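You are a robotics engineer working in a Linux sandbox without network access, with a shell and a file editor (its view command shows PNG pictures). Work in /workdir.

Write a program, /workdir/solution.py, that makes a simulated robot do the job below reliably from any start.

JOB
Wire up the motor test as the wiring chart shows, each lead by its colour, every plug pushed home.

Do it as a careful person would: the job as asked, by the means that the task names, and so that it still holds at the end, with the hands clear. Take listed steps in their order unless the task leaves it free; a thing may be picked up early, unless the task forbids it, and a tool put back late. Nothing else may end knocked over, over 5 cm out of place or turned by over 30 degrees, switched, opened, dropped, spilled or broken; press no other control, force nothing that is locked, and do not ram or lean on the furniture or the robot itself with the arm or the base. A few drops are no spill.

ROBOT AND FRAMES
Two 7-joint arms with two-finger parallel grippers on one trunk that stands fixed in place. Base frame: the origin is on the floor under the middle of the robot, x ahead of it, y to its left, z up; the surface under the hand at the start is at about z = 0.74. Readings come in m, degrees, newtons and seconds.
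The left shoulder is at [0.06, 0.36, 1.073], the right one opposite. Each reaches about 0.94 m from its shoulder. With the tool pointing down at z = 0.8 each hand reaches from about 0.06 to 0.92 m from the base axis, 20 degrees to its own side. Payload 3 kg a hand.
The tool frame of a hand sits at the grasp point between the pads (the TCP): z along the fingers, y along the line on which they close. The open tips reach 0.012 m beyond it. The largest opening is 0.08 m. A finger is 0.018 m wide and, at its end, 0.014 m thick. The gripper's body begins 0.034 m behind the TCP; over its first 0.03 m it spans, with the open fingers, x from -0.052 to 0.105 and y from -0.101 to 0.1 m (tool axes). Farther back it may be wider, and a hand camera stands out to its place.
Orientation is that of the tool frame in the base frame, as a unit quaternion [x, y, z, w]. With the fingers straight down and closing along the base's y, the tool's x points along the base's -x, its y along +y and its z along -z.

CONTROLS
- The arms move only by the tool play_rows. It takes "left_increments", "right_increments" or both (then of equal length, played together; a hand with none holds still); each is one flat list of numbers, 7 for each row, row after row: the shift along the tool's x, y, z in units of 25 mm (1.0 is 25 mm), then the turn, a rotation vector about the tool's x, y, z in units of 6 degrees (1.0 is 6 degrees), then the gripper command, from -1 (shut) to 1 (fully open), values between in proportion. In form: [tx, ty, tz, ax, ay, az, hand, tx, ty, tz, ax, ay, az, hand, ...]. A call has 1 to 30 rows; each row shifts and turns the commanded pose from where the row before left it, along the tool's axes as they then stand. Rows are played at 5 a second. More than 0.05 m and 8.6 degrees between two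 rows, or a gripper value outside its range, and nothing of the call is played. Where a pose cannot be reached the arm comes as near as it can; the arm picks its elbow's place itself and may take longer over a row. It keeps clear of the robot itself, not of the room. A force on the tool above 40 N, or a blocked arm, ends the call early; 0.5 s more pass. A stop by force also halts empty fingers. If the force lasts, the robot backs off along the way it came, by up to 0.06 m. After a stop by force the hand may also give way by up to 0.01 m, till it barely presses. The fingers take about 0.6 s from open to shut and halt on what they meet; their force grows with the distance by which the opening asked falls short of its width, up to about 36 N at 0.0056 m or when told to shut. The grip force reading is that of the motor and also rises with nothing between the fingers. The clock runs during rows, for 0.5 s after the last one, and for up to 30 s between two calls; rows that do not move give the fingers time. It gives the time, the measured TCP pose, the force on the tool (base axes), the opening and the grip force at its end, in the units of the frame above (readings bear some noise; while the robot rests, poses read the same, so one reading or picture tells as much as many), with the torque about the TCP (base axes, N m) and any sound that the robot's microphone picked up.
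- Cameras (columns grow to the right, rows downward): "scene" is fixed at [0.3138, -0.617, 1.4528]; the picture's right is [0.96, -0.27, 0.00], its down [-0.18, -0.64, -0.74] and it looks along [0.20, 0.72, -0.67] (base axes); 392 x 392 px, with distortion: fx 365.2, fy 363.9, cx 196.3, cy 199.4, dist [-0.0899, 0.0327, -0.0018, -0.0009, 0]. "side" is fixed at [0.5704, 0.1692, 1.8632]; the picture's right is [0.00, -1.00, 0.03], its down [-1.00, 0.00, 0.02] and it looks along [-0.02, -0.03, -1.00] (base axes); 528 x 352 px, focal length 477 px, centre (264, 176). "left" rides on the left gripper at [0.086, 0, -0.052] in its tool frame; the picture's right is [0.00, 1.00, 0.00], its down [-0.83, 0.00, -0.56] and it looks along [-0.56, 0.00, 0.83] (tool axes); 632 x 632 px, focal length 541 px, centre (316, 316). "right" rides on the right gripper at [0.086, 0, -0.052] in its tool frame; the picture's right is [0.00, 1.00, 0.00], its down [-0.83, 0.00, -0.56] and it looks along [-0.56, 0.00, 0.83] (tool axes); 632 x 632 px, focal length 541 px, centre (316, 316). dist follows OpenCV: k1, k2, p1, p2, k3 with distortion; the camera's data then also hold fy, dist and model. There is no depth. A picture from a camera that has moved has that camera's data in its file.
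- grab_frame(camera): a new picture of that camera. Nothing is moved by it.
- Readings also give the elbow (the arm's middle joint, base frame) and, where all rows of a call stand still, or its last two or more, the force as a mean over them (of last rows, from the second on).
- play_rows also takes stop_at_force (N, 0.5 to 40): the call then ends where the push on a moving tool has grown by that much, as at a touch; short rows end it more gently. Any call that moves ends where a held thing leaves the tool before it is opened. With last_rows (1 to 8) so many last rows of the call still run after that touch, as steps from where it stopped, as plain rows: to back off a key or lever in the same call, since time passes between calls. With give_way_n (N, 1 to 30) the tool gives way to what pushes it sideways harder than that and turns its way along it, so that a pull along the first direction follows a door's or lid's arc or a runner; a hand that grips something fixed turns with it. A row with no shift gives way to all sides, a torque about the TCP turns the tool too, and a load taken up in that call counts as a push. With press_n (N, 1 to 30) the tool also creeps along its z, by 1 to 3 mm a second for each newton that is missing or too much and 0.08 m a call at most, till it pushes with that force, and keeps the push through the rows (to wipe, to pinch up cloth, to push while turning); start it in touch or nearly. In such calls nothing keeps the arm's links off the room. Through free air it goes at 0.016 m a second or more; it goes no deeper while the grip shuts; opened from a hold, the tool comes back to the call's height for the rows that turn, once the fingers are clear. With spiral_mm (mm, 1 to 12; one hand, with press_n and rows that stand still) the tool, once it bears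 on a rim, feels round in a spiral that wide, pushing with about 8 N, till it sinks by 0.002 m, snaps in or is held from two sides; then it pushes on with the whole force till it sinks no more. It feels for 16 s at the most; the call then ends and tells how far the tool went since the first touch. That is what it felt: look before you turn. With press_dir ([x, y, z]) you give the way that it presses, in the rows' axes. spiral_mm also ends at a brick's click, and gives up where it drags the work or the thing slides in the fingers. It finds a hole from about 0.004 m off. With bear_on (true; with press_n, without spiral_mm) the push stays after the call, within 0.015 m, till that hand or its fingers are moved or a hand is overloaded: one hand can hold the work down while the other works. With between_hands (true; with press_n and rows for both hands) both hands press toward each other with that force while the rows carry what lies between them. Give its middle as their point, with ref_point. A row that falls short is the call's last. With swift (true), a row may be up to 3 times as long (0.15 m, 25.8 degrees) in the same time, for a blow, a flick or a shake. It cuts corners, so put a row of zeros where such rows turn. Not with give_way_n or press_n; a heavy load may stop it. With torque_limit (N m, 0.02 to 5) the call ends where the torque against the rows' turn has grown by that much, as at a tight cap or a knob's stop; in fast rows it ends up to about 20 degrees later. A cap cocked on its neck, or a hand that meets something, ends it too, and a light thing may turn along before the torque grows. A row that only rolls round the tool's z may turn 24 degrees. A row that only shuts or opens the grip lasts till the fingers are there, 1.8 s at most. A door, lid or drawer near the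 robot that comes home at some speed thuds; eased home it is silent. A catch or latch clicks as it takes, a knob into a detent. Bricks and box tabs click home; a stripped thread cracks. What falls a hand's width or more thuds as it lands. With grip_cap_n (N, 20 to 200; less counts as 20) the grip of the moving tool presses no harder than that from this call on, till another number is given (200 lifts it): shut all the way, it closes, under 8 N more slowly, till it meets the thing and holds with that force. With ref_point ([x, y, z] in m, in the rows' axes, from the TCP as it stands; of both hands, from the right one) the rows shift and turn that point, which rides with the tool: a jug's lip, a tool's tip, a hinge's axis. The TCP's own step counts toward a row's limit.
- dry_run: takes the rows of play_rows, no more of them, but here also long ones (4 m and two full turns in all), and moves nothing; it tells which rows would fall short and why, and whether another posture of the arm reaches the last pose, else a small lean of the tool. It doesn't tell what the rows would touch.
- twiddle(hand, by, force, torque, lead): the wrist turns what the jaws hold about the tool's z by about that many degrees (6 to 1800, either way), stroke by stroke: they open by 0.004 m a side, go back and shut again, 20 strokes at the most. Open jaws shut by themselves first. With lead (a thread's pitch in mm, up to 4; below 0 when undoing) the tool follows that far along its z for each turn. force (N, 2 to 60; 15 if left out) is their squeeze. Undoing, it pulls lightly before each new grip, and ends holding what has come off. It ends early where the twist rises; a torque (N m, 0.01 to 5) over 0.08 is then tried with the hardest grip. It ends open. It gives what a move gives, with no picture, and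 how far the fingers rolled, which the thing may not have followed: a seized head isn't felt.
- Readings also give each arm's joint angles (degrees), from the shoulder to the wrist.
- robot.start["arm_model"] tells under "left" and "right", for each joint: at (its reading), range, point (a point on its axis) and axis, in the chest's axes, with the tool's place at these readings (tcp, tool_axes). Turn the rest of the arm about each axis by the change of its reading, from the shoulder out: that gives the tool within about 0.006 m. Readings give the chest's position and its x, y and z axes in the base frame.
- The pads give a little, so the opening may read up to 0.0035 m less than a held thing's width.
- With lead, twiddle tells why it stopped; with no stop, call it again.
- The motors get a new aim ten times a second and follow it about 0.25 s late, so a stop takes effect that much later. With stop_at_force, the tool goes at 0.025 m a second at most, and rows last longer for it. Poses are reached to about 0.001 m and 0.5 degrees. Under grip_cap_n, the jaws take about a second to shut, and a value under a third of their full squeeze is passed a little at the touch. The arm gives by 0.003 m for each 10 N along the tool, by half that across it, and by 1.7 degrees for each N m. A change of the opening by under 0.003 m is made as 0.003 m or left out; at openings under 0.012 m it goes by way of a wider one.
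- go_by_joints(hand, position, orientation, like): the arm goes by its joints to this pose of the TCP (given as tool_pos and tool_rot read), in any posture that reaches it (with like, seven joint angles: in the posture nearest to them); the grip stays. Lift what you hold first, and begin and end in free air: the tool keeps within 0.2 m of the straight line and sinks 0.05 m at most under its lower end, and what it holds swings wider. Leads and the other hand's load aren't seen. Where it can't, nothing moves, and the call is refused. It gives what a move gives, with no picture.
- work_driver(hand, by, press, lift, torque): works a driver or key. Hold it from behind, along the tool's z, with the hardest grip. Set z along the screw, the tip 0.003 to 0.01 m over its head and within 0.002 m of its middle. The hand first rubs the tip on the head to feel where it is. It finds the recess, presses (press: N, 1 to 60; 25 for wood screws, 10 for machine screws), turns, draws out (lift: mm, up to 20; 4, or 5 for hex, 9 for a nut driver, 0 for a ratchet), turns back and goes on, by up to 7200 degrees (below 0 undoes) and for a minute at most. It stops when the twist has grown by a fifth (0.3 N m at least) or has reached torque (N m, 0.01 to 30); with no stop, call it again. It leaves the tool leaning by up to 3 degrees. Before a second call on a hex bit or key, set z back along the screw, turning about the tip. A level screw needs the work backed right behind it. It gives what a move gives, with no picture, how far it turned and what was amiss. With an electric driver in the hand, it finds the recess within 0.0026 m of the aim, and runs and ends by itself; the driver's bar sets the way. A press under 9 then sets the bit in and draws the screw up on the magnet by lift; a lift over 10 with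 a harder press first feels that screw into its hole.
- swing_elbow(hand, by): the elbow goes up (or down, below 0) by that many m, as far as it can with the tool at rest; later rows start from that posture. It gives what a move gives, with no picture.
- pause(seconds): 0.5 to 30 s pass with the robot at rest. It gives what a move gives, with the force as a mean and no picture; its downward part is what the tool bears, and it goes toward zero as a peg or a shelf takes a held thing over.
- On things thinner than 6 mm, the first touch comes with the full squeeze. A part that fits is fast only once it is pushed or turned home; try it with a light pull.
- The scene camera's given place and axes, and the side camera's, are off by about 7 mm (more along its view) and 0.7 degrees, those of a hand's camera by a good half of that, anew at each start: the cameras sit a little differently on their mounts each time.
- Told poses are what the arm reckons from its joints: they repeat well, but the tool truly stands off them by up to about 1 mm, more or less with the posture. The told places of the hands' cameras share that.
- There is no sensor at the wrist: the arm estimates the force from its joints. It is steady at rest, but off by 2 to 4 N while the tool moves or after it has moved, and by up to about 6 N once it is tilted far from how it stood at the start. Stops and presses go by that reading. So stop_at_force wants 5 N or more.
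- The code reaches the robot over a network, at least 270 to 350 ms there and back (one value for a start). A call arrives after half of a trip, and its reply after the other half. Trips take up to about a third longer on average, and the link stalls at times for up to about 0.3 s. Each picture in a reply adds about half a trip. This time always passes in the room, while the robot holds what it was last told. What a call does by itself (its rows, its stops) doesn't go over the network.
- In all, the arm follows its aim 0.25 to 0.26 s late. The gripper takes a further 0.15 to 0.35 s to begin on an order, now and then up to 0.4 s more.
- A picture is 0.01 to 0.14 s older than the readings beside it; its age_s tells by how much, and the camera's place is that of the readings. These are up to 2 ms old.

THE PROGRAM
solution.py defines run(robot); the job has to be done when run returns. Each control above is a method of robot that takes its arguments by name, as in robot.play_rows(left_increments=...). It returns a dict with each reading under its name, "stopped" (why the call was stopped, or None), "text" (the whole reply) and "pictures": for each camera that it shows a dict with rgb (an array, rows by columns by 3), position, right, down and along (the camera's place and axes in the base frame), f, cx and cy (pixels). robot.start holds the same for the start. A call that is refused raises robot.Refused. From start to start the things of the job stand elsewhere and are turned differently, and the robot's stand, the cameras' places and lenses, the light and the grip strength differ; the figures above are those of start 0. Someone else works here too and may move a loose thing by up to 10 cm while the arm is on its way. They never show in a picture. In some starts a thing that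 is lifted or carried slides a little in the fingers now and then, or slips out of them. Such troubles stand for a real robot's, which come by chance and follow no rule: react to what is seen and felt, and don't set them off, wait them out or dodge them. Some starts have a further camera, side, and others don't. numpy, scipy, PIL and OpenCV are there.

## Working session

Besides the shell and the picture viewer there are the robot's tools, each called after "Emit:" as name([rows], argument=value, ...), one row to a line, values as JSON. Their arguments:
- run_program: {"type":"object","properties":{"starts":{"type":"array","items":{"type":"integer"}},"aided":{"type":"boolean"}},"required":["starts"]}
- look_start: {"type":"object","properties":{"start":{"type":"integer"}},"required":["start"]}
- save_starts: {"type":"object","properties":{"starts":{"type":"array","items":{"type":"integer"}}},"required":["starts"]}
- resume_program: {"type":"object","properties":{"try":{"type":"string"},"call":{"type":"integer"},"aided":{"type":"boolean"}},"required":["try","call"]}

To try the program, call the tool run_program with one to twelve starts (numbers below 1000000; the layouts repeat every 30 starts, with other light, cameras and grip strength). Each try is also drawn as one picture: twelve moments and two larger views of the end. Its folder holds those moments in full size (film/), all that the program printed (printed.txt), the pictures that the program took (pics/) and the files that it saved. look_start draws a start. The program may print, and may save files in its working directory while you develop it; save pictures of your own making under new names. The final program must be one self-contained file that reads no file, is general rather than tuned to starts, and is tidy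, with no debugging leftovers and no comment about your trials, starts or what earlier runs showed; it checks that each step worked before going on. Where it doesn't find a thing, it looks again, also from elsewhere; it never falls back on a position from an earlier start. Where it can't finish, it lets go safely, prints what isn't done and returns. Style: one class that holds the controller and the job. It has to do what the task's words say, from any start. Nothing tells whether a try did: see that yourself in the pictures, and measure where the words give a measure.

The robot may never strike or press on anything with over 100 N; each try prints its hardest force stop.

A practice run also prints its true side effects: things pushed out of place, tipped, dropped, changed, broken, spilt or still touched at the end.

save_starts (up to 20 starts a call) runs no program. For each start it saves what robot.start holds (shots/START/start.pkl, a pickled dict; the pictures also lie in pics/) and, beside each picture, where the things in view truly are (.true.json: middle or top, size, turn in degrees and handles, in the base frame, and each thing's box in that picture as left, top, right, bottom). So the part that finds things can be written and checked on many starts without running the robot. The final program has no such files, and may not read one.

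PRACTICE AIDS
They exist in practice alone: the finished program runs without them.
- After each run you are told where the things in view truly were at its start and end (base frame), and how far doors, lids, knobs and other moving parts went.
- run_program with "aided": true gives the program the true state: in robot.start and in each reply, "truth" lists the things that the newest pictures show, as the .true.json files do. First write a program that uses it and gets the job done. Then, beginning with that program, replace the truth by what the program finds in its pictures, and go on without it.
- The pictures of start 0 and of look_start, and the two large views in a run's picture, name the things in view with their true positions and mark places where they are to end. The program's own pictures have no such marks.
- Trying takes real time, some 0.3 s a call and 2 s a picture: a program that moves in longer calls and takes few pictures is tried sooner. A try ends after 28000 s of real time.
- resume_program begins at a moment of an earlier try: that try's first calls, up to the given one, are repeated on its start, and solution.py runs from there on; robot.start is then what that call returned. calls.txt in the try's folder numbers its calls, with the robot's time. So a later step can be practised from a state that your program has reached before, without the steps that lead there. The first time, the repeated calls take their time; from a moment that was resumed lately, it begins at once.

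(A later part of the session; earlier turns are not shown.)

```bash
cd /workdir; cat src/a_head.py src/b_motion.py
```

```text
"""Wires up the motor test as its wiring chart shows.

The hand cameras find the boxes, the leads and the chart. Each plug is picked off the table across
its barrel, turned in the air till it points along the fingers (the other hand holds its pin
meanwhile), aimed at its socket by sight and touch, and pressed home.

Lengths are in metres, angles in degrees. A hand's attitude is (yaw, roll, tilt) from "fingers down,
camera toward the robot". A plug is placed by the middle of its barrel's front face and by its axis,
which points to the tip of the pin.
"""
from itertools import combinations, product
from types import SimpleNamespace as Thing

import cv2
import numpy as np
from scipy.optimize import least_squares, minimize
from scipy.spatial import cKDTree
from scipy.spatial.transform import Rotation

SIDE = {"left": 1, "right": -1}
OTHER = {"left": "right", "right": "left"}
UP = np.array([0.0, 0.0, 1.0])
DOWN = np.diag([-1.0, 1.0, -1.0])
CAMERA_PLACE = np.array([0.0864, 0.0, -0.052])
CAMERA_AXIS = np.array([-0.5627, 0.0, 0.8267])
TABLE = 0.74
WORKTOP = (0.2, 0.88, -0.7, 0.75)
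RADIUS, BARREL, PIN = 0.006, 0.028, 0.014
LYING = TABLE + RADIUS
BITE = 0.0092           # how far beyond the TCP a barrel is taken from the table
PROUD = 0.021           # how far beyond the TCP a barrel's face stands for plugging
HANG = 0.47             # from the TCP down to the tip of a lead's other plug
REACH = 0.785           # from the shoulder, with the fingers down
TURNING_HEIGHT = 1.03

# Spots on a plug's outline: how far ahead of the barrel's face, the radius there, the angle round
# the axis, and the way that the edge faces (0 sideways, 1 ahead, -1 back).
OUTLINE = {
    "sides": [(-length, RADIUS, side * 90, 0) for side in (-1, 1) for length in np.linspace(0.001, 0.026, 12)],
    "face": [(0, RADIUS, side * angle, 1) for side in (-1, 1) for angle in range(24, 70, 7)],
    "back": [(-BARREL, 0.0058, side * angle, -1) for side in (-1, 1) for angle in (44, 52, 60, 68)],
    "pin": [(length, min(0.00183, 0.001 + 0.3 * (PIN - length)), side * 90, 0)
            for side in (-1, 1) for length in np.linspace(0.0005, 0.0135, 14)],
    "tip": [(PIN, 0.0009, angle, 1) for angle in (-45, -20, 1, 20, 45)]}
SPOTS = np.concatenate(list(OUTLINE.values()))
PARTS = np.array([part for part, spots in OUTLINE.items() for _ in spots])
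ON_PIN = SPOTS[:, 0] > 0

# Colours as chroma, (r - g, g - b) / (r + g + b), once the table is balanced to WOOD_RGB.
WOOD_RGB = np.array([1.25, 1.0, 0.675])
WOOD = np.array([0.082, 0.108])
LEADS = {"black": (0.02, 0.03), "red": (0.47, 0.045), "yellow": (0.105, 0.295),
         "blue": (-0.125, -0.215), "green": (-0.29, 0.245), "purple": (0.17, -0.21)}
# Paints of the boxes: chroma, and brightness as a share of the table's.
PAINTS = {"blue": (-0.13, -0.22, 0.6), "cream": (0.02, 0.07, 1.6), "black": (0.02, 0.03, 0.3),
          "brown": (0.17, 0.05, 0.5), "grey": (-0.015, 0.0, 0.95), "white": (0.015, 0.04, 1.7),
          "red": (0.47, 0.02, 0.8), "brass": (0.11, 0.24, 1.1), "wood": (*WOOD, 0.9)}
# Boxes in their own axes, x away from the reader. Areas are (x0, x1, y0, y1).
METER = dict(top=0.791, body=(-0.022, 0.1, -0.051, 0.051), humps=[],
             marks=[("white", (0.037, 0.097, -0.043, 0.043))],
             sockets={"NEG": (0, 0.028, "black"), "POS": (0, -0.028, "red")})
BOXES = {
    "supply": dict(top=0.811, paint="blue", body=(-0.025, 0.101, -0.069, 0.069),
                   humps=[(0.827, (0.045, 0.073, -0.052, -0.024))],
                   marks=[("black", (0.047, 0.071, -0.049, -0.027))],
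                   sockets={"NEG": (0, 0.035, "black"), "POS": (0, -0.035, "red")}),
    "switch": dict(top=0.791, paint="cream", body=(-0.025, 0.082, -0.044, 0.044),
                   humps=[(0.805, (0.036, 0.06, -0.016, 0.016))],
                   marks=[("black", (0.039, 0.057, -0.013, 0.013)),
                          ("red", (0.042, 0.057, -0.001, 0.01))],
                   sockets={"IN": (0, 0.024, "brass"), "OUT": (0, -0.024, "brass")}),
    "ammeter": dict(METER, paint="black"),
    "voltmeter": dict(METER, paint="brown"),
    "stand": dict(top=0.773, paint="grey", body=(-0.054, 0.064, -0.121, 0.121), marks=[],
                  humps=[(0.825, (-0.02, 0.031, -0.06, 0.045))],
                  sockets={"A": (0.03, 0.095, "brass"), "B": (0.03, -0.095, "brass"),
                           "C": (-0.03, 0.095, "brass"), "D": (-0.03, -0.095, "brass")}),
}
GROUNDS = sorted({TABLE, *(box["top"] for box in BOXES.values())})
BACK_ROW = ["supply NEG", "supply POS", "switch IN", "switch OUT", "ammeter NEG", "ammeter POS"]


class Setback(Exception):
    """A step did not work."""


class Slid(Setback):
    """A held plug is not where it was thought to be."""


def unit(vector):
    return vector / (np.linalg.norm(vector, axis=-1, keepdims=True) + 1e-12)


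def span(a, b):
    """Distance between two places as seen from above."""
    return float(np.hypot(a[0] - b[0], a[1] - b[1]))


def heading(angle):
    return np.array([np.cos(np.radians(angle)), np.sin(np.radians(angle)), 0.0])


def bearing(vector):
    return float(np.degrees(np.arctan2(vector[1], vector[0])))


def wrap(angle):
    return (angle + 180) % 360 - 180


def turned(yaw, roll=0.0, tilt=0.0):
    return Rotation.from_euler("ZXY", [yaw, roll, tilt], degrees=True).as_matrix()


def tool_axes(attitude):
    return turned(*attitude) @ DOWN


def goal(place, attitude, opening=None, step=0.045):
    return Thing(place=np.array(place, float), attitude=np.array(attitude, float),
                 opening=opening, step=step)


def lattice(xs, ys, z=0.0):
    x, y = np.meshgrid(xs, ys, indexing="ij")
    return np.stack([x, y, np.full(x.shape, z)], -1)


def within(points, area):
    x, y = points[..., 0], points[..., 1]
    return (x > area[0]) & (x < area[1]) & (y > area[2]) & (y < area[3])


def pixels(view, points):
    local = (points - view.place) @ view.axes
    return local[..., :2] / np.maximum(local[..., 2:], 1e-3) * view.focal + view.centre


def on_plane(view, pixel, point, normal=UP):
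    ray = view.axes @ np.append((np.asarray(pixel) - view.centre) / view.focal, 1.0)
    return view.place + ray * ((point - view.place) @ normal) / (ray @ normal)


def sample(image, where):
    """The image's values at pixel places of any shape; zero outside."""
    flat = np.asarray(where, "f4").reshape(-1, 2)
    padded = np.pad(flat, ((0, -len(flat) % 1024), (0, 0))).reshape(-1, 1024, 2)
    values = cv2.remap(image, padded, None, cv2.INTER_LINEAR)
    return values.reshape((-1,) + image.shape[2:])[:len(flat)].reshape(
        np.shape(where)[:-1] + image.shape[2:])


def blur(image, sigma):
    return cv2.GaussianBlur(np.asarray(image, "f4"), (0, 0), sigma)


def peaks(score, count, apart):
    """Indices of the highest separate maxima."""
    score = score.copy()
    for _ in range(count):
        i, j = np.unravel_index(score.argmax(), score.shape)
        yield i, j
        score[max(i - apart, 0):i + apart, max(j - apart, 0):j + apart] = -np.inf


class Wiring:
    """The controller of both arms, and the job."""

    def __init__(self, robot):
        self.robot = robot
        self.state = robot.start
        self.opening = {hand: self.width(hand) for hand in SIDE}
        self.cameras = {}
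        self.boxes = {}
        self.chart = {}
        self.overview = []
        self.surveyed = False
        self.doubted = set()
        self.home = {}
        self.held = {}
        self.laid = {}
        self.cables = {}
        self.clutter = np.zeros((0, 3))
        self.used_spots = {colour: [] for colour in LEADS}
        self.misses = []
        self.tip_error = dict.fromkeys(SIDE, 0.002)
        self.stuck = set()

    # ------------------------------------------------------------------ moving

    def place(self, hand):
        return np.array(self.state[hand + "_tool_pos"], float)

    def axes(self, hand):
        return Rotation.from_quat(self.state[hand + "_tool_rot"]).as_matrix()

    def attitude(self, hand):
        yaw, roll, tilt = Rotation.from_matrix(self.axes(hand) @ DOWN).as_euler("ZXY", degrees=True)
        return np.array([self.wrist_yaw(hand, yaw), roll, tilt])

    def width(self, hand):
        return self.state[hand + "_opening"]

    def force(self, hand):
        return np.array(self.state[hand + "_ft_force"], float)

    @staticmethod
    def wrist_yaw(hand, yaw):
        """The same yaw, counted the way round that the wrist can turn."""
        return SIDE[hand] * ((SIDE[hand] * yaw + 237.5) % 360 - 237.5)

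    @staticmethod
    def shoulder(hand):
        return np.array([0.06, 0.36 * SIDE[hand], 1.073])

    def yaw_range(self, hand, place):
        """The inward yaws that the wrist allows with the fingers down."""
        swing = -SIDE[hand] * bearing(place - self.shoulder(hand))
        return max(-192 - swing, -232), min(102 - swing, 117)

    def reaches(self, hand, place, yaw=None):
        low, high = self.yaw_range(hand, place)
        return (0.31 < span(place, self.shoulder(hand)) < REACH
                and (yaw is None or low <= SIDE[hand] * self.wrist_yaw(hand, yaw) <= high))

    def row(self, hand, shift=(0, 0, 0), turn=(0, 0, 0)):
        return [*(np.asarray(shift) / 0.025), *(np.asarray(turn) / 6), self.opening[hand] / 0.04 - 1]

    def rows_to(self, hand, goals):
        place, attitude, axes, rows = self.place(hand), self.attitude(hand), self.axes(hand), []
        for target in goals:
            if target.opening is not None:
                self.opening[hand] = target.opening
            shift, turn = target.place - place, target.attitude - attitude
            angle = np.hypot(turn[0], turn[2]) + abs(turn[1])
            count = max(1, int(np.ceil(max(np.linalg.norm(shift) / target.step, angle / 8.3))))
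            for k in range(1, count + 1):
                new = tool_axes(attitude + turn * k / count)
                rows.append(self.row(hand, axes.T @ shift / count,
                                     Rotation.from_matrix(axes.T @ new).as_rotvec(degrees=True)))
                axes = new
            place, attitude = target.place, target.attitude
        return rows

    def play(self, rows, settle=0, **options):
        """Plays the rows of one hand or both; tells whether all of them ran."""
        count = max(len(some) for some in rows.values()) + settle
        rows = {hand: some + [self.row(hand)] * (count - len(some)) for hand, some in rows.items()}
        for first in range(0, count, 30):
            flat = {hand + "_increments": [float(v) for row in some[first:first + 30] for v in row]
                    for hand, some in rows.items()}
            try:
                self.state = self.robot.play_rows(**flat, **options)
            except self.robot.Refused as refusal:
                raise Setback(f"a move was refused: {refusal}") from None
            if self.state["stopped"]:
                note("STOP", self.state["stopped"][:260])  #D
                return False
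        return True

    def move(self, plan, settle=0, **options):
        """Takes each hand in the plan through its goals; tells whether all arrived."""
        ran = self.play({hand: self.rows_to(hand, goals) for hand, goals in plan.items()},
                        settle, **options)
        for hand, goals in plan.items():  #D
            note("   move", hand, goals[-1].place, goals[-1].attitude.round(), "err", ((self.place(hand) - goals[-1].place) * 1000).round(1), "F", self.force(hand), "w", self.width(hand), "q", np.round(self.state[hand + "_joint angles"]).astype(int))  #D
        return ran and all(self.is_at(hand, goals[-1]) for hand, goals in plan.items())

    def is_at(self, hand, target):
        return (np.linalg.norm(self.place(hand) - target.place) < 0.012
                and np.abs(self.attitude(hand) - target.attitude).max() < 3)

    def must_move(self, plan, settle=0):
        if not self.move(plan, settle):
            raise Setback("an arm did not get where it was sent")

    def set_fingers(self, hand, opening):
        self.opening[hand] = opening
        self.play({hand: [self.row(hand)] * 2})
        if opening == 0 and self.state[hand + "_grasp_force"] < 15:
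            self.play({hand: [self.row(hand)] * 3})
        note("   fingers", hand, opening, self.width(hand), self.state[hand + "_grasp_force"])  #D
        return self.width(hand)

    def aloft(self, hand, target, height=0.97):
        """Goals that take a hand up, over and down to the target."""
        here, goals = self.place(hand), []
        if span(here, target.place) > 0.03 or np.abs(self.attitude(hand) - target.attitude).max() > 15:
            if here[2] < height - 0.02:
                goals.append(goal([*here[:2], height], self.attitude(hand)))
            if target.place[2] < height:
                goals.append(goal([*target.place[:2], height], target.attitude, target.opening))
        return goals + [target]

    @staticmethod
    def parking(hand):
        """Where a hand waits, out of the other one's way and turned so that it can help."""
        return goal([0.42, 0.48 * SIDE[hand], 1.1], (-90 * SIDE[hand], 0, 0))

    def twists(self, hand, target):
        """Whether rows to this goal would roll the upper arm far from its posture with the elbow up."""
        return (abs(self.state[hand + "_joint angles"][2]) > 22
                or abs(target.attitude[0] - self.attitude(hand)[0]) > 60)

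    def swing_to(self, hand, target):
        """Goes by the joints to a goal in free air, into the posture with the elbow up."""
        swing = -SIDE[hand] * bearing(target.place - self.shoulder(hand))
        try:
            self.state = self.robot.go_by_joints(
                hand=hand, position=target.place.tolist(),
                orientation=Rotation.from_matrix(tool_axes(target.attitude)).as_quat().tolist(),
                like=[swing, 0, 0, 130, 0, 50, float(swing + SIDE[hand] * target.attitude[0])])
            note("   swing", hand, target.place, target.attitude.round(), np.round(self.state[hand + "_joint angles"]).astype(int), self.state["stopped"])  #D
        except self.robot.Refused as refusal:
            note("SWING REFUSED", hand, target.place, target.attitude, refusal)  #D
            return False
        return self.is_at(hand, target)

    def untwist(self, hand):
        """Lifts a hand and brings it into an easy posture."""
        self.rise(hand, 0.97)
        easy = goal(self.place(hand), (35 * SIDE[hand], 0, 0))
        if self.twists(hand, easy):
            self.swing_to(hand, easy)

    def rise(self, hand, height):
        here = self.place(hand)
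        if here[2] < height - 0.02:
            self.move({hand: [goal([*here[:2], height], self.attitude(hand), step=0.03)]})

    def send(self, hand, target, by_joints=False):
        """Sends a hand through free air to a goal; tells whether it arrived."""
        for stuck in (False, True):
            if stuck or by_joints or self.twists(hand, target):
                self.rise(hand, 0.97)
                self.swing_to(hand, goal([*target.place[:2], max(target.place[2], 0.97)], target.attitude))
            if (self.is_at(hand, target) and target.opening is None) or self.move({hand: self.aloft(hand, target)}):
                return True
        return False

    def visit(self, hand, target):
        """Sends one hand out of the way and the other to a goal; tells whether that one arrived."""
        parking = self.parking(OTHER[hand])
        self.send(OTHER[hand], parking, not self.is_at(OTHER[hand], parking))
        return self.send(hand, target)

    def clear_hands(self):
        for hand in sorted(SIDE, key=lambda hand: -SIDE[hand] * self.place(hand)[1]):
            self.send(hand, goal(self.parking(hand).place, (0, 0, 0)))

    @staticmethod
    def viewpoint(point, distance, yaw=0.0, tilt=22.0, opening=0.044):
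        axes = tool_axes((yaw, 0, tilt))
        return goal(point - axes @ (CAMERA_AXIS * distance + CAMERA_PLACE), (yaw, 0, tilt), opening)
```

```bash
cd /workdir; cat src/c_vision.py
```

```text
    # ------------------------------------------------------------------ seeing

    def snapshot(self, hand):
        picture = self.robot.grab_frame(camera=hand)["pictures"][hand]
        return Thing(hand=hand, rgb=picture["rgb"].astype("f4"), focal=picture["f"],
                     centre=np.array([picture["cx"], picture["cy"]]) - 0.5,
                     place=np.array(picture["position"], float),
                     axes=np.array([picture[key] for key in ("right", "down", "along")], float).T,
                     tool=self.place(hand), tool_axes=self.axes(hand), width=self.width(hand))

    def calibrate(self, shots):
        """Finds a hand camera's colour cast, and from the pads' edges its true place on the hand."""
        shot = shots[0]
        grey = blur(np.mean([np.log(s.rgb.mean(2) + 20) for s in shots], 0), 1.3)
        across, down = cv2.Sobel(grey, cv2.CV_32F, 1, 0) / 8, cv2.Sobel(grey, cv2.CV_32F, 0, 1) / 8
        half, edges = np.mean([s.width for s in shots]) / 2, []
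        for side in (-1, 1):
            for start, end, slope in (((0.009, 0.0092, -0.0055), (0.009, 0.0092, 0.0065), side * across),
                                      ((0.007, 0.00815, -0.0065), (-0.007, 0.00815, -0.0065), side * across),
                                      ((0.009, 0.002, 0.0084), (0.009, 0.008, 0.0084), -0.5 * down)):
                points = (np.linspace(start, end, 10) + [0, half, 0]) * [1, side, 1]
                edges.append(((points @ shot.tool_axes.T + shot.tool - shot.place) @ shot.axes, slope))

        def match(shifts, roll=0.0):
            total = 0
            for points, slope in edges:
                local = (points - shifts[:, None]) @ turned(roll)
                found = sample(slope, local[..., :2] / local[..., 2:] * shot.focal + shot.centre)
                total = total + np.sqrt(np.maximum(found.mean(1), 1e-4))
            return total / len(edges)

        shifts = np.concatenate([lattice(np.arange(-0.012, 0.012, 0.0003), np.arange(-0.013, 0.013, 0.0004),
                                         depth).reshape(-1, 3) for depth in np.arange(-0.018, 0.018, 0.0007)])
        first = np.append(shifts[match(shifts).argmax()] * 1000, 0)
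        best = minimize(lambda x: -match(x[None, :3] / 1000, x[3])[0], first, method="Nelder-Mead",
                        options=dict(initial_simplex=np.vstack([first, first + 0.3 * np.eye(4)]),
                                     xatol=0.01, fatol=1e-6))
        table = np.median(np.concatenate([s.rgb[20:300:4, ::4].reshape(-1, 3) for s in shots]), 0)
        gain = WOOD_RGB / table
        gain /= gain.mean()
        note("calibrate", shot.hand, best.x.round(2), round(-best.fun, 2), gain.round(2), table)  #D
        return Thing(shift=best.x[:3] / 1000, roll=best.x[3], gain=gain.astype("f4"),
                     level=float(table @ gain + 18), quality=-best.fun)

    def develop(self, shot):
        """Adds the true camera pose, chroma and brightness, and a mask of the own fingers."""
        camera = self.cameras[shot.hand]
        view = Thing(**vars(shot))
        view.place, view.axes = shot.place + shot.axes @ camera.shift, shot.axes @ turned(camera.roll)
        view.rgb = shot.rgb * camera.gain + 6
        soft = blur(view.rgb, 0.7)
        total = soft.sum(2)
        chroma = -np.diff(soft, axis=2) / total[..., None]
        wooden = np.linalg.norm(chroma - WOOD, axis=2) < 0.035
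        level = np.median(total[wooden]) if wooden.mean() > 0.15 else 0.8 * camera.level
        view.tones = np.dstack([chroma, np.log(total / level)]).astype("f4")
        view.free = np.ones(total.shape, "f4")
        for side in (-1, 1):
            corners = np.array([(x, side * (shot.width / 2 + y), z) for x in (-0.0095, 0.0095) for y, z in (
                (-0.0005, 0.011), (0.013, 0.011), (-0.0005, -0.008), (0.018, -0.008), (0.012, -0.034),
                (0.036, -0.034))]) @ shot.tool_axes.T + shot.tool
            cv2.fillConvexPoly(view.free, cv2.convexHull(pixels(view, corners).astype("i4")), 0.0)
        view.shares = {}
        return view

    def look(self, hand):
        return self.develop(self.snapshot(hand))

    @staticmethod
    def share(view, colour):
        """How much each pixel looks like a lead of this colour, from 0 to 1."""
        if colour not in view.shares:
            way = np.array(LEADS[colour]) - WOOD
            length = np.linalg.norm(way)
            offset = view.tones[..., :2] - WOOD
            along, beside = offset @ way / length ** 2, offset @ [-way[1], way[0]] / length
            if colour == "black":
                dark = -view.tones[..., 2]
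                share = (np.clip(2 * dark + 1.6 * np.minimum(along, 1) - 1.2, 0, 1) * np.clip(along / 0.3, 0, 1)
                         * np.clip(4 * dark - 0.4, 0, 1) * np.clip(4.4 - 2 * along, 0, 1))
            else:
                share = np.clip((along - 0.3) / 0.4, 0, 1)
            share *= np.exp(-0.5 * (beside / 0.07) ** 2)
            view.shares[colour] = share.astype("f4")
        return view.shares[colour]

    @staticmethod
    def find_ring(view, guess, reach=0.006):
        """The middle of the socket ring near the guess, and how clear it is."""
        circle = np.array([heading(angle) for angle in range(0, 360, 12)])
        rings = np.array([0.0012, 0.0027, 0.0044, 0.0082, 0.0108])[:, None, None] * circle
        tones = view.tones * np.float32([1, 1, 0.15])
        centre = np.array(guess, float)
        if sample(view.free, pixels(view, centre)) < 0.99:
            return centre, 0.0
        for radius, pitch in ((reach, 0.0005), (0.0006, 0.0001)):
            steps = np.arange(-radius, radius + 1e-9, pitch)
            centres = (lattice(steps, steps) + centre).reshape(-1, 3)
            where = pixels(view, centres[:, None, None] + rings)
            seen = sample(tones, where)
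            valid = sample(view.free, where[:, 4]) > 0.99

            def typical(values):
                return np.sort(values * valid, 1)[:, 5:24].mean(1)

            step = seen[:, 3] - seen[:, 4]
            outline = typical(np.einsum("nkc,nc->nk", step, unit(np.median(step, 1))))
            hole, rim, face = seen[:, 0, :, 2], seen[:, 1, :, 2], seen[:, 2, :, 2]
            core = np.maximum(typical(rim - np.maximum(hole, face)), 0.5 * typical(face - hole))
            score = outline + np.maximum(core, 0)
            centre = centres[score.argmax()]
        return centre, float(score.max())

    def cable_over(self, view, hole, colours):
        """The way from a hole to the cable that crosses its socket, if one does."""
        circle = np.array([heading(angle) for angle in range(0, 360, 5)])
        chords = []
        for colour in colours:
            share = sample(self.share(view, colour), pixels(view, hole + np.multiply.outer((0.012, 0.0135), circle)))
            ridge = share.mean(0) - np.maximum(np.roll(share, 5, 1), np.roll(share, -5, 1)).mean(0)
            first = ridge.argmax()
            second = np.where(circle @ circle[first] < 0.5, ridge, 0).argmax()
            offset = 0.0127 * np.linalg.norm(circle[first] + circle[second]) / 2
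            if ridge[second] > 0.15: note("   ridge", colour, ridge[first].round(2), ridge[second].round(2), offset.round(4))  #D
            if ridge[second] > 0.35 and offset < 0.009:
                way = unit(np.cross(circle[first] - circle[second], UP))
                chords.append((offset, way if way @ circle[first] > 0 else -way))
                note("cable", colour, "offset %.1f" % (offset * 1000), ridge[first].round(2), ridge[second].round(2))  #D
        return min(chords, key=lambda chord: chord[0])[1] if chords else None

    def socket(self, name):
        box, label = name.split()
        return self.on_box(self.boxes[box], *BOXES[box]["sockets"][label][:2])

    @staticmethod
    def on_box(box, x, y):
        return box.place + turned(box.yaw) @ [x, y, 0]

    def match_box(self, name, views):
        """Matches a painted plan of the box to the views, then sets it by its socket rings."""
        model, pitch = BOXES[name], 0.002
        x0, x1, y0, y1 = model["body"]
        rim = 0.02 if name == "stand" else -0.004
        plan = lattice(np.arange(x0 - rim, x1 + rim + pitch, pitch), np.arange(y0 - rim, y1 + rim + pitch, pitch))
        weights = np.float32([1, 1, 0.02 if name == "stand" else 0.08])
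        tone = {key: np.float32([a, b, np.log(c)]) * weights for key, (a, b, c) in PAINTS.items()}
        painted = np.where(within(plan, (x0 - 0.004, x1, y0, y1))[..., None], tone[model["paint"]], tone["wood"])
        for paint, area in model["marks"]:
            painted[within(plan, area)] = tone[paint]
        for x, y, paint in model["sockets"].values():
            painted[np.linalg.norm(plan - [x, y, 0], axis=2) < 0.0095] = tone[paint]
        painted = blur(painted, 0.8)

        steps, middle = np.arange(-0.44, 0.44, pitch), np.array([0.63, 0.05, model["top"]])
        mosaic, cover = 0, 1e-6
        for view in views:
            where = pixels(view, lattice(steps, steps) + middle)
            glare = sample(blur(view.tones[..., 2], 5), where)
            weight = 1e4 * (sample(view.free, where) * np.exp(
                -((where - view.centre) ** 2).sum(2) / 250 ** 2 - 6 * glare))[..., None]
            tones = view.tones * weights
            for colour in set(self.laid) - {"black", "red", model["paint"]}:
                dyed = (blur(self.share(view, colour), 1.5) > 0.15).astype("u1")
                tones[cv2.morphologyEx(dyed, cv2.MORPH_TOPHAT, np.ones((23, 23))) > 0] = tone[model["paint"]]
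            mosaic, cover = mosaic + weight * sample(blur(tones, 1.5), where), cover + weight
        mosaic, guesses = (mosaic / cover).astype("f4"), []
        known = self.boxes.get(name)
        for yaw in np.arange(-60, 61, 3) + known.yaw if known else range(-36, 37, 3):
            image = sample(mosaic, ((lattice(steps, steps) @ turned(yaw).T)[..., 1::-1] - steps[0]) / pitch)
            score = cv2.matchTemplate(image, painted, cv2.TM_CCOEFF_NORMED)
            mean = cv2.boxFilter(image[..., :2], -1, plan.shape[1::-1], anchor=(0, 0))
            score -= 3 * np.linalg.norm(mean - painted[..., :2].mean((0, 1)), axis=2)[:len(score), :score.shape[1]]
            for i, j in peaks(score, 3, 15):
                place = middle + turned(yaw) @ ([steps[i], steps[j], 0] - plan[0, 0])
                if within(place, WORKTOP) and not (known and span(place, known.place) > 0.2):
                    guesses.append(Thing(name=name, place=place, yaw=yaw, score=float(score[i, j])))
        rivals = []
        for guess in sorted(guesses, key=lambda g: -g.score):
            if len(rivals) < 3 and all(span(guess.place, rival.place) > 0.03 for rival in rivals):
                rivals.append(guess)
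        for rival in rivals:
            self.set_by_rings(rival, views)
            rival.score += 0.4 * np.mean(self.signs(rival, views))
        note("box", name, [(r.place[:2].round(3), round(r.yaw), round(r.score, 2)) for r in rivals])  #D
        return [rival for rival in rivals if rival.score > 0.5]

    def signs(self, box, views):
        """How clearly the views show the plug, or else the ring, of each socket of a box, from 0 to 1."""
        signs = []
        for label, (x, y, _) in BOXES[box.name]["sockets"].items():
            place, colour = self.on_box(box, x, y), self.home.get(f"{box.name} {label}")
            signs.append(max(self.stands_at(view, place, colour) / 0.9 if colour else self.find_ring(view, place)[1] / 0.2
                             for view in views))
        return np.minimum(signs, 1)

    def find_boxes(self, views):
        """Takes the best set of matches in which no two boxes share a place."""
        def matches(name):
            if name not in self.boxes:
                return self.match_box(name, views)
            known, signs = self.boxes[name], self.signs(self.boxes[name], views)
            known.score = 0.3 + 0.4 * signs.mean()
            return [known] if signs.min() > 0.5 else self.match_box(name, views) + [known]

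        sets = [boxes for boxes in product(*map(matches, BOXES))
                if all(span(self.on_box(a, 0.03, 0), self.on_box(b, 0.03, 0)) > 0.08
                       for a, b in combinations(boxes, 2))]
        if sets:
            self.boxes = {box.name: box for box in max(sets, key=lambda boxes: sum(b.score for b in boxes))}
        return bool(sets)

    def set_by_rings(self, box, views):
        """Shifts and turns a box onto the rings of its empty sockets."""
        planned, found = [], []
        for label, (x, y, _) in BOXES[box.name]["sockets"].items():
            if f"{box.name} {label}" not in self.home:
                centre, clearness = max((self.find_ring(view, self.on_box(box, x, y), 0.008) for view in views),
                                        key=lambda ring: ring[1])
                if clearness > 0.07:
                    planned.append([x, y, 0])
                    found.append(centre)
        if len(found) > 1:
            a, b = np.array(planned) - np.mean(planned, 0), np.array(found) - np.mean(found, 0)
            box.yaw = bearing([(a * b).sum(), np.cross(a, b)[:, 2].sum()])
        if found:
            box.place = np.mean(found, 0) - turned(box.yaw) @ np.mean(planned, 0)

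    def read_chart(self, view, foot):
        """Pairs the terminals by the colours of their dots on the chart, which leans near foot."""
        size = view.focal / np.linalg.norm(view.place - foot)
        paper = ((np.linalg.norm(view.tones[..., :2] - PAINTS["white"][:2], axis=2) < 0.05)
                 & (view.tones[..., 2] > np.percentile(view.tones[..., 2], 95) - 0.55)).astype("u1")
        clear = view.free * self.off_solids(view)
        _, labels, stats, _ = cv2.connectedComponentsWithStats(cv2.morphologyEx(
            cv2.morphologyEx(paper * (clear > 0), cv2.MORPH_CLOSE, np.ones((5, 5))),
            cv2.MORPH_OPEN, np.ones((5, 5))))
        if len(stats) < 2:
            return {}
        sheet = np.zeros(paper.shape, "f4")
        cv2.fillConvexPoly(sheet, cv2.convexHull(cv2.findNonZero(
            (labels == 1 + stats[1:, cv2.CC_STAT_AREA].argmax()).astype("u1"))), 1.0)
        steps = np.arange(-16, 17) / size
        radius = np.linalg.norm(lattice(steps, steps), axis=2)
        disc, halo = (radius < 0.0042).astype("f4"), ((radius > 0.008) & (radius < 0.012)).astype("f4")
        around = cv2.filter2D(paper.astype("f4"), -1, halo / halo.sum())
        white = np.median(view.tones[(sheet > 0) & (paper > 0)], 0)
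        ink = np.clip((white[2] - 0.6 - view.tones[..., 2]) / 0.4, 0, 1) * (
            np.linalg.norm(view.tones[..., :2] - white[:2], axis=2) < 0.08)
        hues = {colour: unit(np.array(chroma) - white[:2]) for colour, chroma in LEADS.items() if colour != "black"}
        tint = view.tones[..., :2] - white[:2]
        dots = []
        for colour in LEADS:
            dyed = ink if colour == "black" else np.clip(
                np.linalg.norm(tint, axis=2) / 0.08 - 0.7, 0, 1) * (unit(tint) @ hues[colour] > 0.9)
            score = cv2.filter2D(dyed.astype("f4"), -1, disc / disc.sum()) * np.minimum(around / 0.6, 1)
            score = blur(score * sheet * clear, 1)
            for i, j in peaks(score, 2, int(0.015 * size)):
                dots.append(Thing(colour=colour, score=score[i, j], place=on_plane(
                    view, (j, i), foot, unit(np.array([-1.0, 0.0, 0.6])))))
        note("dots", [(d.colour[:3], round(float(d.score), 2)) for d in dots])  #D
        if min(dot.score for dot in dots) < 0.55:
            return {}

        def misfit(row):
            places = np.array([dot.place for dot in row])
            return np.linalg.svd(places - places.mean(0))[1][1]

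        back = sorted(min(combinations(dots, 6), key=misfit), key=lambda dot: -dot.place[1])
        along = unit(back[-1].place - back[0].place)
        front = sorted((dot for dot in dots if all(dot is not b for b in back)), key=lambda dot: dot.place @ along)

        def depth(dot):
            return np.linalg.norm(np.cross(dot.place - back[0].place, along))

        note('chart', misfit(back), [d.colour[:3] for d in back], [(d.colour[:3], round(depth(d), 3)) for d in front])  #D
        if misfit(back) > 0.022 or min(depth(dot) for dot in front) < 0.02:
            return {}
        order = back + sorted(front[:2], key=depth) + sorted(front[2:4], key=depth) + front[4:]
        names = BACK_ROW + ["stand A", "stand C", "stand B", "stand D", "voltmeter NEG", "voltmeter POS"]
        return {colour: [name for name, dot in zip(names, order) if dot.colour == colour] for colour in LEADS}

    def find_plugs(self, view, colour, ground=TABLE):
        """The plugs of a colour that lie flat on ground of this height, the clearest first."""
        share = self.share(view, colour) * view.free
        steps = np.arange(-0.4, 0.4, 0.0015)
        floor = lattice(steps, steps) + on_plane(view, view.centre, (ground + RADIUS) * UP)
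        where = pixels(view, floor)
        image = sample(share, where)
        likely = (blur(image, 2) > 0.5) & (blur(image, 10) < 0.6) & (sample(self.off_solids(view, ground, 0), where) > 0.5)
        middles = floor[likely]
        middles = middles[(self.ground(middles) == ground) & within(middles, WORKTOP)]
        layers = np.dstack([share, np.maximum(share, 0.5 * (1 - view.free))]) - 0.5

        def mean(layer, xs, ys, angle):
            points = lattice(np.linspace(*xs), [y * side for y in ys for side in (-1, 1)]).reshape(-1, 3)
            return sample(layers, pixels(view, middles[:, None] + points @ turned(angle).T))[..., layer].mean(1) + 0.5

        scores = np.zeros((36, len(middles)))
        for k in range(36 if len(middles) else 0):
            barrel = mean(0, (-0.012, 0.012, 7), (0.001, 0.004), k * 10)
            flanks = mean(1, (-0.017, 0.017, 8), (0.0085, 0.011), k * 10)
            front = mean(1, (0.019, 0.026, 3), (0.003, 0.005), k * 10)
            neck = mean(0, (-0.028, -0.017, 5), (0.001,), k * 10)
            shoulders = mean(1, (-0.031, -0.022, 3), (0.005, 0.0075), k * 10)
            scores[k] = (barrel - flanks) * (1 - 0.8 * front) * (1 - 0.7 * shoulders) * (0.4 + 0.6 * neck)
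        plugs = []
        while len(plugs) < 6 and scores.size and scores.max() > 0.3:
            k, n = np.unravel_index(scores.argmax(), scores.shape)
            axis = heading(k * 10)
            guess = Thing(colour=colour, front=middles[n] + axis * BARREL / 2, axis=axis)
            plug = self.fit_plug(view, guess, turned(k * 10), (3, 3, 0.3, 1, 10))
            plug.score = scores[k, n] * (0.6 * plug.sides + 0.4 * plug.face) * (0.4 + 0.3 * sum(self.ends(view, plug)))
            plug.view, plug.ground = view, ground
            plug.parts = (scores[k, n], *self.ends(view, plug))  #D
            plugs.append(plug)
            scores[:, within((middles - middles[n]) @ turned(k * 10), (-0.028, 0.015, -0.008, 0.008))] = 0
        return sorted((plug for plug in plugs if plug.score > 0.2), key=lambda plug: -plug.score)

    def ends(self, view, plug):
        """How clearly a lying plug has a pin before it and a cable behind it, each from 0 to 1."""
        frame = turned(bearing(plug.axis))
        lengths = np.linspace(0.002, 0.022, 9)[:, None] * [1, 0, 0] + np.array([0, -0.005, 0.005])[:, None, None] * [0, 1, 0]
        tails = np.array([lengths @ turned(180 + bend).T + [-back, shift, -0.002] for bend in range(-120, 121, 6)
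                          for back in (0.04, 0.046) for shift in (-0.002, 0, 0.002)])
        where = pixels(view, plug.front + tails @ frame.T)
        if plug.colour == "black":
            seen = -sample(view.tones[..., 2], where) / 0.4
        else:
            seen = sample(self.share(view, plug.colour), where) / 0.6
        ridge = np.where(sample(view.free, where[:, 0]) > 0.5, np.clip(seen[:, 0] - seen[:, 1:].max(1), 0, 1), 0.6)
        strip = lattice(np.linspace(0.006, 0.012, 5), [-0.0045, -0.001, 0, 0.001, 0.0045])
        tones = sample(view.tones * np.float32([1, 1, 0.15]), pixels(view, plug.front + strip @ frame.T))
        contrast = np.linalg.norm(tones[:, 1:4, None] - tones[:, None, ::4], axis=3).min(2).max(1)
        return float(np.clip(contrast / 0.07, 0, 1).mean()), float(ridge.mean(1).max())

    @staticmethod
    def outline(view, front, axis):
        """Pixels on a plug's outline and their outward normals, for one pose or many."""
        along, radius, angle, end = SPOTS.T[..., None]
        axis = axis[..., None, :]
        centres = front[..., None, :] + along * axis
        ahead = ((view.place - centres) * axis).sum(-1, keepdims=True)
        toward = view.place - centres - ahead * axis
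        grazing = np.minimum(radius / np.linalg.norm(toward, axis=-1, keepdims=True), 0.99)
        near = np.where(end == 0, grazing, -np.sign(ahead) * end * np.cos(np.radians(angle)))
        radial = near * unit(toward) + np.sign(angle) * np.sqrt(1 - near ** 2) * np.cross(axis, unit(toward))
        points = centres + radius * radial
        tangent = np.where(end == 0, axis, np.cross(axis, radial))
        outward = np.where(end == 0, radial, end * axis)
        where = pixels(view, points)
        normal = unit(pixels(view, points + 1e-4 * tangent) - where)[..., ::-1] * [1, -1]
        return where, normal * np.sign(((pixels(view, points + 1e-4 * outward) - where) * normal).sum(-1))[..., None]

    def trace(self, view, colour, where, normal, scope):
        """Moves outline pixels along their normals onto the barrel's edge; tells how sure each is."""
        offsets = np.arange(-scope, scope + 0.01, 0.5)
        normal = normal[:, None]
        line = where[:, None] + offsets[:, None] * normal
        contrast = np.linalg.norm(np.sqrt(sample(view.rgb, line + 1.2 * normal))
                                  - np.sqrt(sample(view.rgb, line - 1.2 * normal)), axis=2)
        share = self.share(view, colour)
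        drop = sample(share, line - 3 * normal) - sample(share, line + 3 * normal)
        merit = (np.minimum(contrast, 2 + 0.2 * contrast) * np.clip(drop + 0.1, 0, 0.5)
                 * np.exp(-0.5 * (offsets / scope) ** 2))
        rough = offsets[merit.argmax(1)]
        weight = (contrast * np.exp(-0.5 * ((offsets - rough[:, None]) / 2) ** 2)) ** 4 + 1e-9
        offset = (weight * offsets).sum(1) / weight.sum(1)
        return where + offset[:, None] * normal[:, 0], np.clip((merit.max(1) - 0.15) / 0.4, 0, 1)

    def fit_plug(self, view, plug, frame, leeway):
        """Fits a barrel to the edges in a view.

        The frame's first axis lies along the plug. The leeway is how far off the guess may be: in
        shifts along the frame's axes (mm), then in turns about its second and third (degrees).
        """
        leeway = np.array(leeway, float)

        def posed(x):
            axis = Rotation.from_rotvec(frame @ [0, x[3], x[4]], degrees=True).apply(plug.axis)
            return plug.front + frame @ x[:3] / 1000 + (axis - plug.axis) * BARREL / 2, axis

        def misses(x):
            return ((self.outline(view, *posed(x))[0] - edges) * normals).sum(1)

        def residuals(x):
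            miss = misses(x)
            return np.append(0.85 * trust * np.sign(miss) * np.sqrt(np.log1p(miss ** 2)), x / leeway)

        x = np.zeros(5)
        for scope in (0.004, 0.002, 0.0008):
            where, normals = self.outline(view, *posed(x))
            edges, trust = self.trace(view, plug.colour, where, normals,
                                      2 + scope * view.focal / np.linalg.norm(view.place - plug.front))
            trust[ON_PIN] = 0
            x = least_squares(residuals, x, x_scale=leeway, max_nfev=15, xtol=1e-3, ftol=1e-3).x
        agree = trust * (np.abs(misses(x)) < 1.5)
        front, axis = posed(x)
        return Thing(colour=plug.colour, front=front, axis=axis,
                     sides=float(agree[PARTS == "sides"].mean()), face=float(agree[PARTS == "face"].mean()))

    def edges(self, view, colour):
        """Edge strength in 16 directions: of the edges that lead out of this colour, and of all."""
        def slopes(image):
            return np.stack([cv2.Sobel(image, cv2.CV_32F, *order) / 8 for order in ((1, 0), (0, 1))], -1)

        light = slopes(np.sqrt(blur(view.rgb, 1)))
        own = slopes(blur(-1.5 * view.tones[..., 2] if colour == "black" else self.share(view, colour), 1.5))
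        maps = []
        for angle in np.arange(16) * 22.5:
            across, along = turned(angle).T[:2, :2].astype("f4")
            step = np.maximum(np.linalg.norm(light @ across, axis=2) - 0.7 * np.linalg.norm(light @ along, axis=2), 0)
            strength = 1.25 * step / (step + 0.25)
            maps.append([strength * np.clip(own @ across / -0.04, 0, 1), strength])
        return np.array(maps)

    def find_held(self, view, plug, turns):
        """Finds a plug between the pads, where it may have slid and turned by one of these angles."""
        side, middle = view.tool_axes[:, 1], self.middle(plug)
        sight = unit(middle - view.place)
        frame = np.array([np.cross(side, sight), sight, side]) / 1000
        sharp = self.edges(view, plug.colour)
        broad = np.array([[cv2.dilate(image, np.ones((5, 7))) for image in pair] for pair in sharp])
        share = blur(self.share(view, plug.colour), 2) - 0.5

        def posed(x):
            axes = Rotation.from_rotvec(x[:, 3:] * side, degrees=True).apply(plug.axis)
            return middle + x[:, :3] @ frame + axes * BARREL / 2, axes

        def merit(x, maps):
            fronts, axes = posed(x)
            where, normal = self.outline(view, fronts, axes)
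            way = np.round(np.arctan2(normal[..., 1], normal[..., 0]) * 8 / np.pi).astype(int) % 16
            column, row = np.clip(np.round(where), 0, len(share) - 1).astype(int).transpose(2, 0, 1)
            cosine = axes @ -sight
            sine = np.sqrt(1 - cosine ** 2)
            shown = ~ON_PIN | (np.outer(sine, SPOTS[:, 0] - 0.0005) > -RADIUS * cosine[:, None])
            seen = maps[way, ON_PIN.astype(int), row, column] * shown
            left, right = np.split((seen - 0.45 * shown)[:, PARTS == "pin"], 2, 1)
            neck, pin = (sample(share, pixels(view, fronts + axes * length)) for length in (-0.04, 0.01))
            shift = x[:, :3] @ frame
            sag = np.abs((np.cross(axes, side) * shift).sum(1))
            return (sum(weight * seen[:, PARTS == part].mean(1)
                        for part, weight in (("sides", 1), ("face", 1.2), ("back", 0.8), ("tip", 0.5)))
                    + 0.06 * sine * (left + right + 2 * np.minimum(left, right)).sum(1) + 0.3 * (neck - pin)
                    - 0.012 * np.minimum(np.abs(x[:, 3]), 20 + 0.2 * np.abs(x[:, 3]))
                    - 30 * np.linalg.norm(shift, axis=1) - 60 * np.minimum(sag, 0.004))

        grid = np.array(list(product(range(-10, 11), (-4, 0, 4), (-1, 0, 1), turns)), float)
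        scores, found, chance = merit(grid, broad), [], np.random.default_rng(0)
        for _ in range(4):
            best = grid[scores.argmax()]
            scores[(np.abs(grid - best) < [2.5, 9, 9, 11]).all(1)] = -np.inf
            for spread in (1, 0.6, 0.35, 0.2):
                near = best + chance.normal(size=(200, 4)) * [0.6, 2, 0.5, 3 * (len(turns) > 1)] * spread
                best = near[np.argsort(merit(near, sharp))[-8:]].mean(0)
            found.append(best)
        fronts, axes = posed(np.array(found))
        scores = merit(np.array(found), sharp)
        return Thing(colour=plug.colour, front=fronts[scores.argmax()], axis=axes[scores.argmax()], score=scores.max())

    def ground(self, points):
        """Height of the table or of the box top under these points."""
        height = np.full(points.shape[:-1], TABLE)
        for name, box in self.boxes.items():
            height[within((points - box.place) @ turned(box.yaw), BOXES[name]["body"])] = BOXES[name]["top"]
        return height

    def off_solids(self, view, ground=TABLE, margin=0.005):
        """Mask of the pixels that show no box or seated plug that rises above this ground."""
        mask = np.ones(view.free.shape, "f4")
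        for origin, yaw, (x0, x1, y0, y1), top in self.solids():
            if top > ground:
                corners = np.array(list(product((x0 - margin, x1 + margin), (y0 - margin, y1 + margin), (ground, top))))
                where = pixels(view, corners @ turned(yaw).T + origin * [1, 1, 0])
                cv2.fillConvexPoly(mask, cv2.convexHull(np.clip(where, -1e4, 1e4).astype("i4")), 0.0)
        return mask

    def stands_at(self, view, place, colour):
        """How much of an upright plug a view shows at this place, from 0 to 1."""
        steps = np.arange(-0.006, 0.0061, 0.002)
        feet = lattice(steps, steps).reshape(-1, 1, 3) + place
        where = pixels(view, feet + np.linspace(0.003, 0.036, 12)[:, None] * UP)
        return float(sample(blur(self.share(view, colour) * view.free, 2), where).mean(1).max())
```

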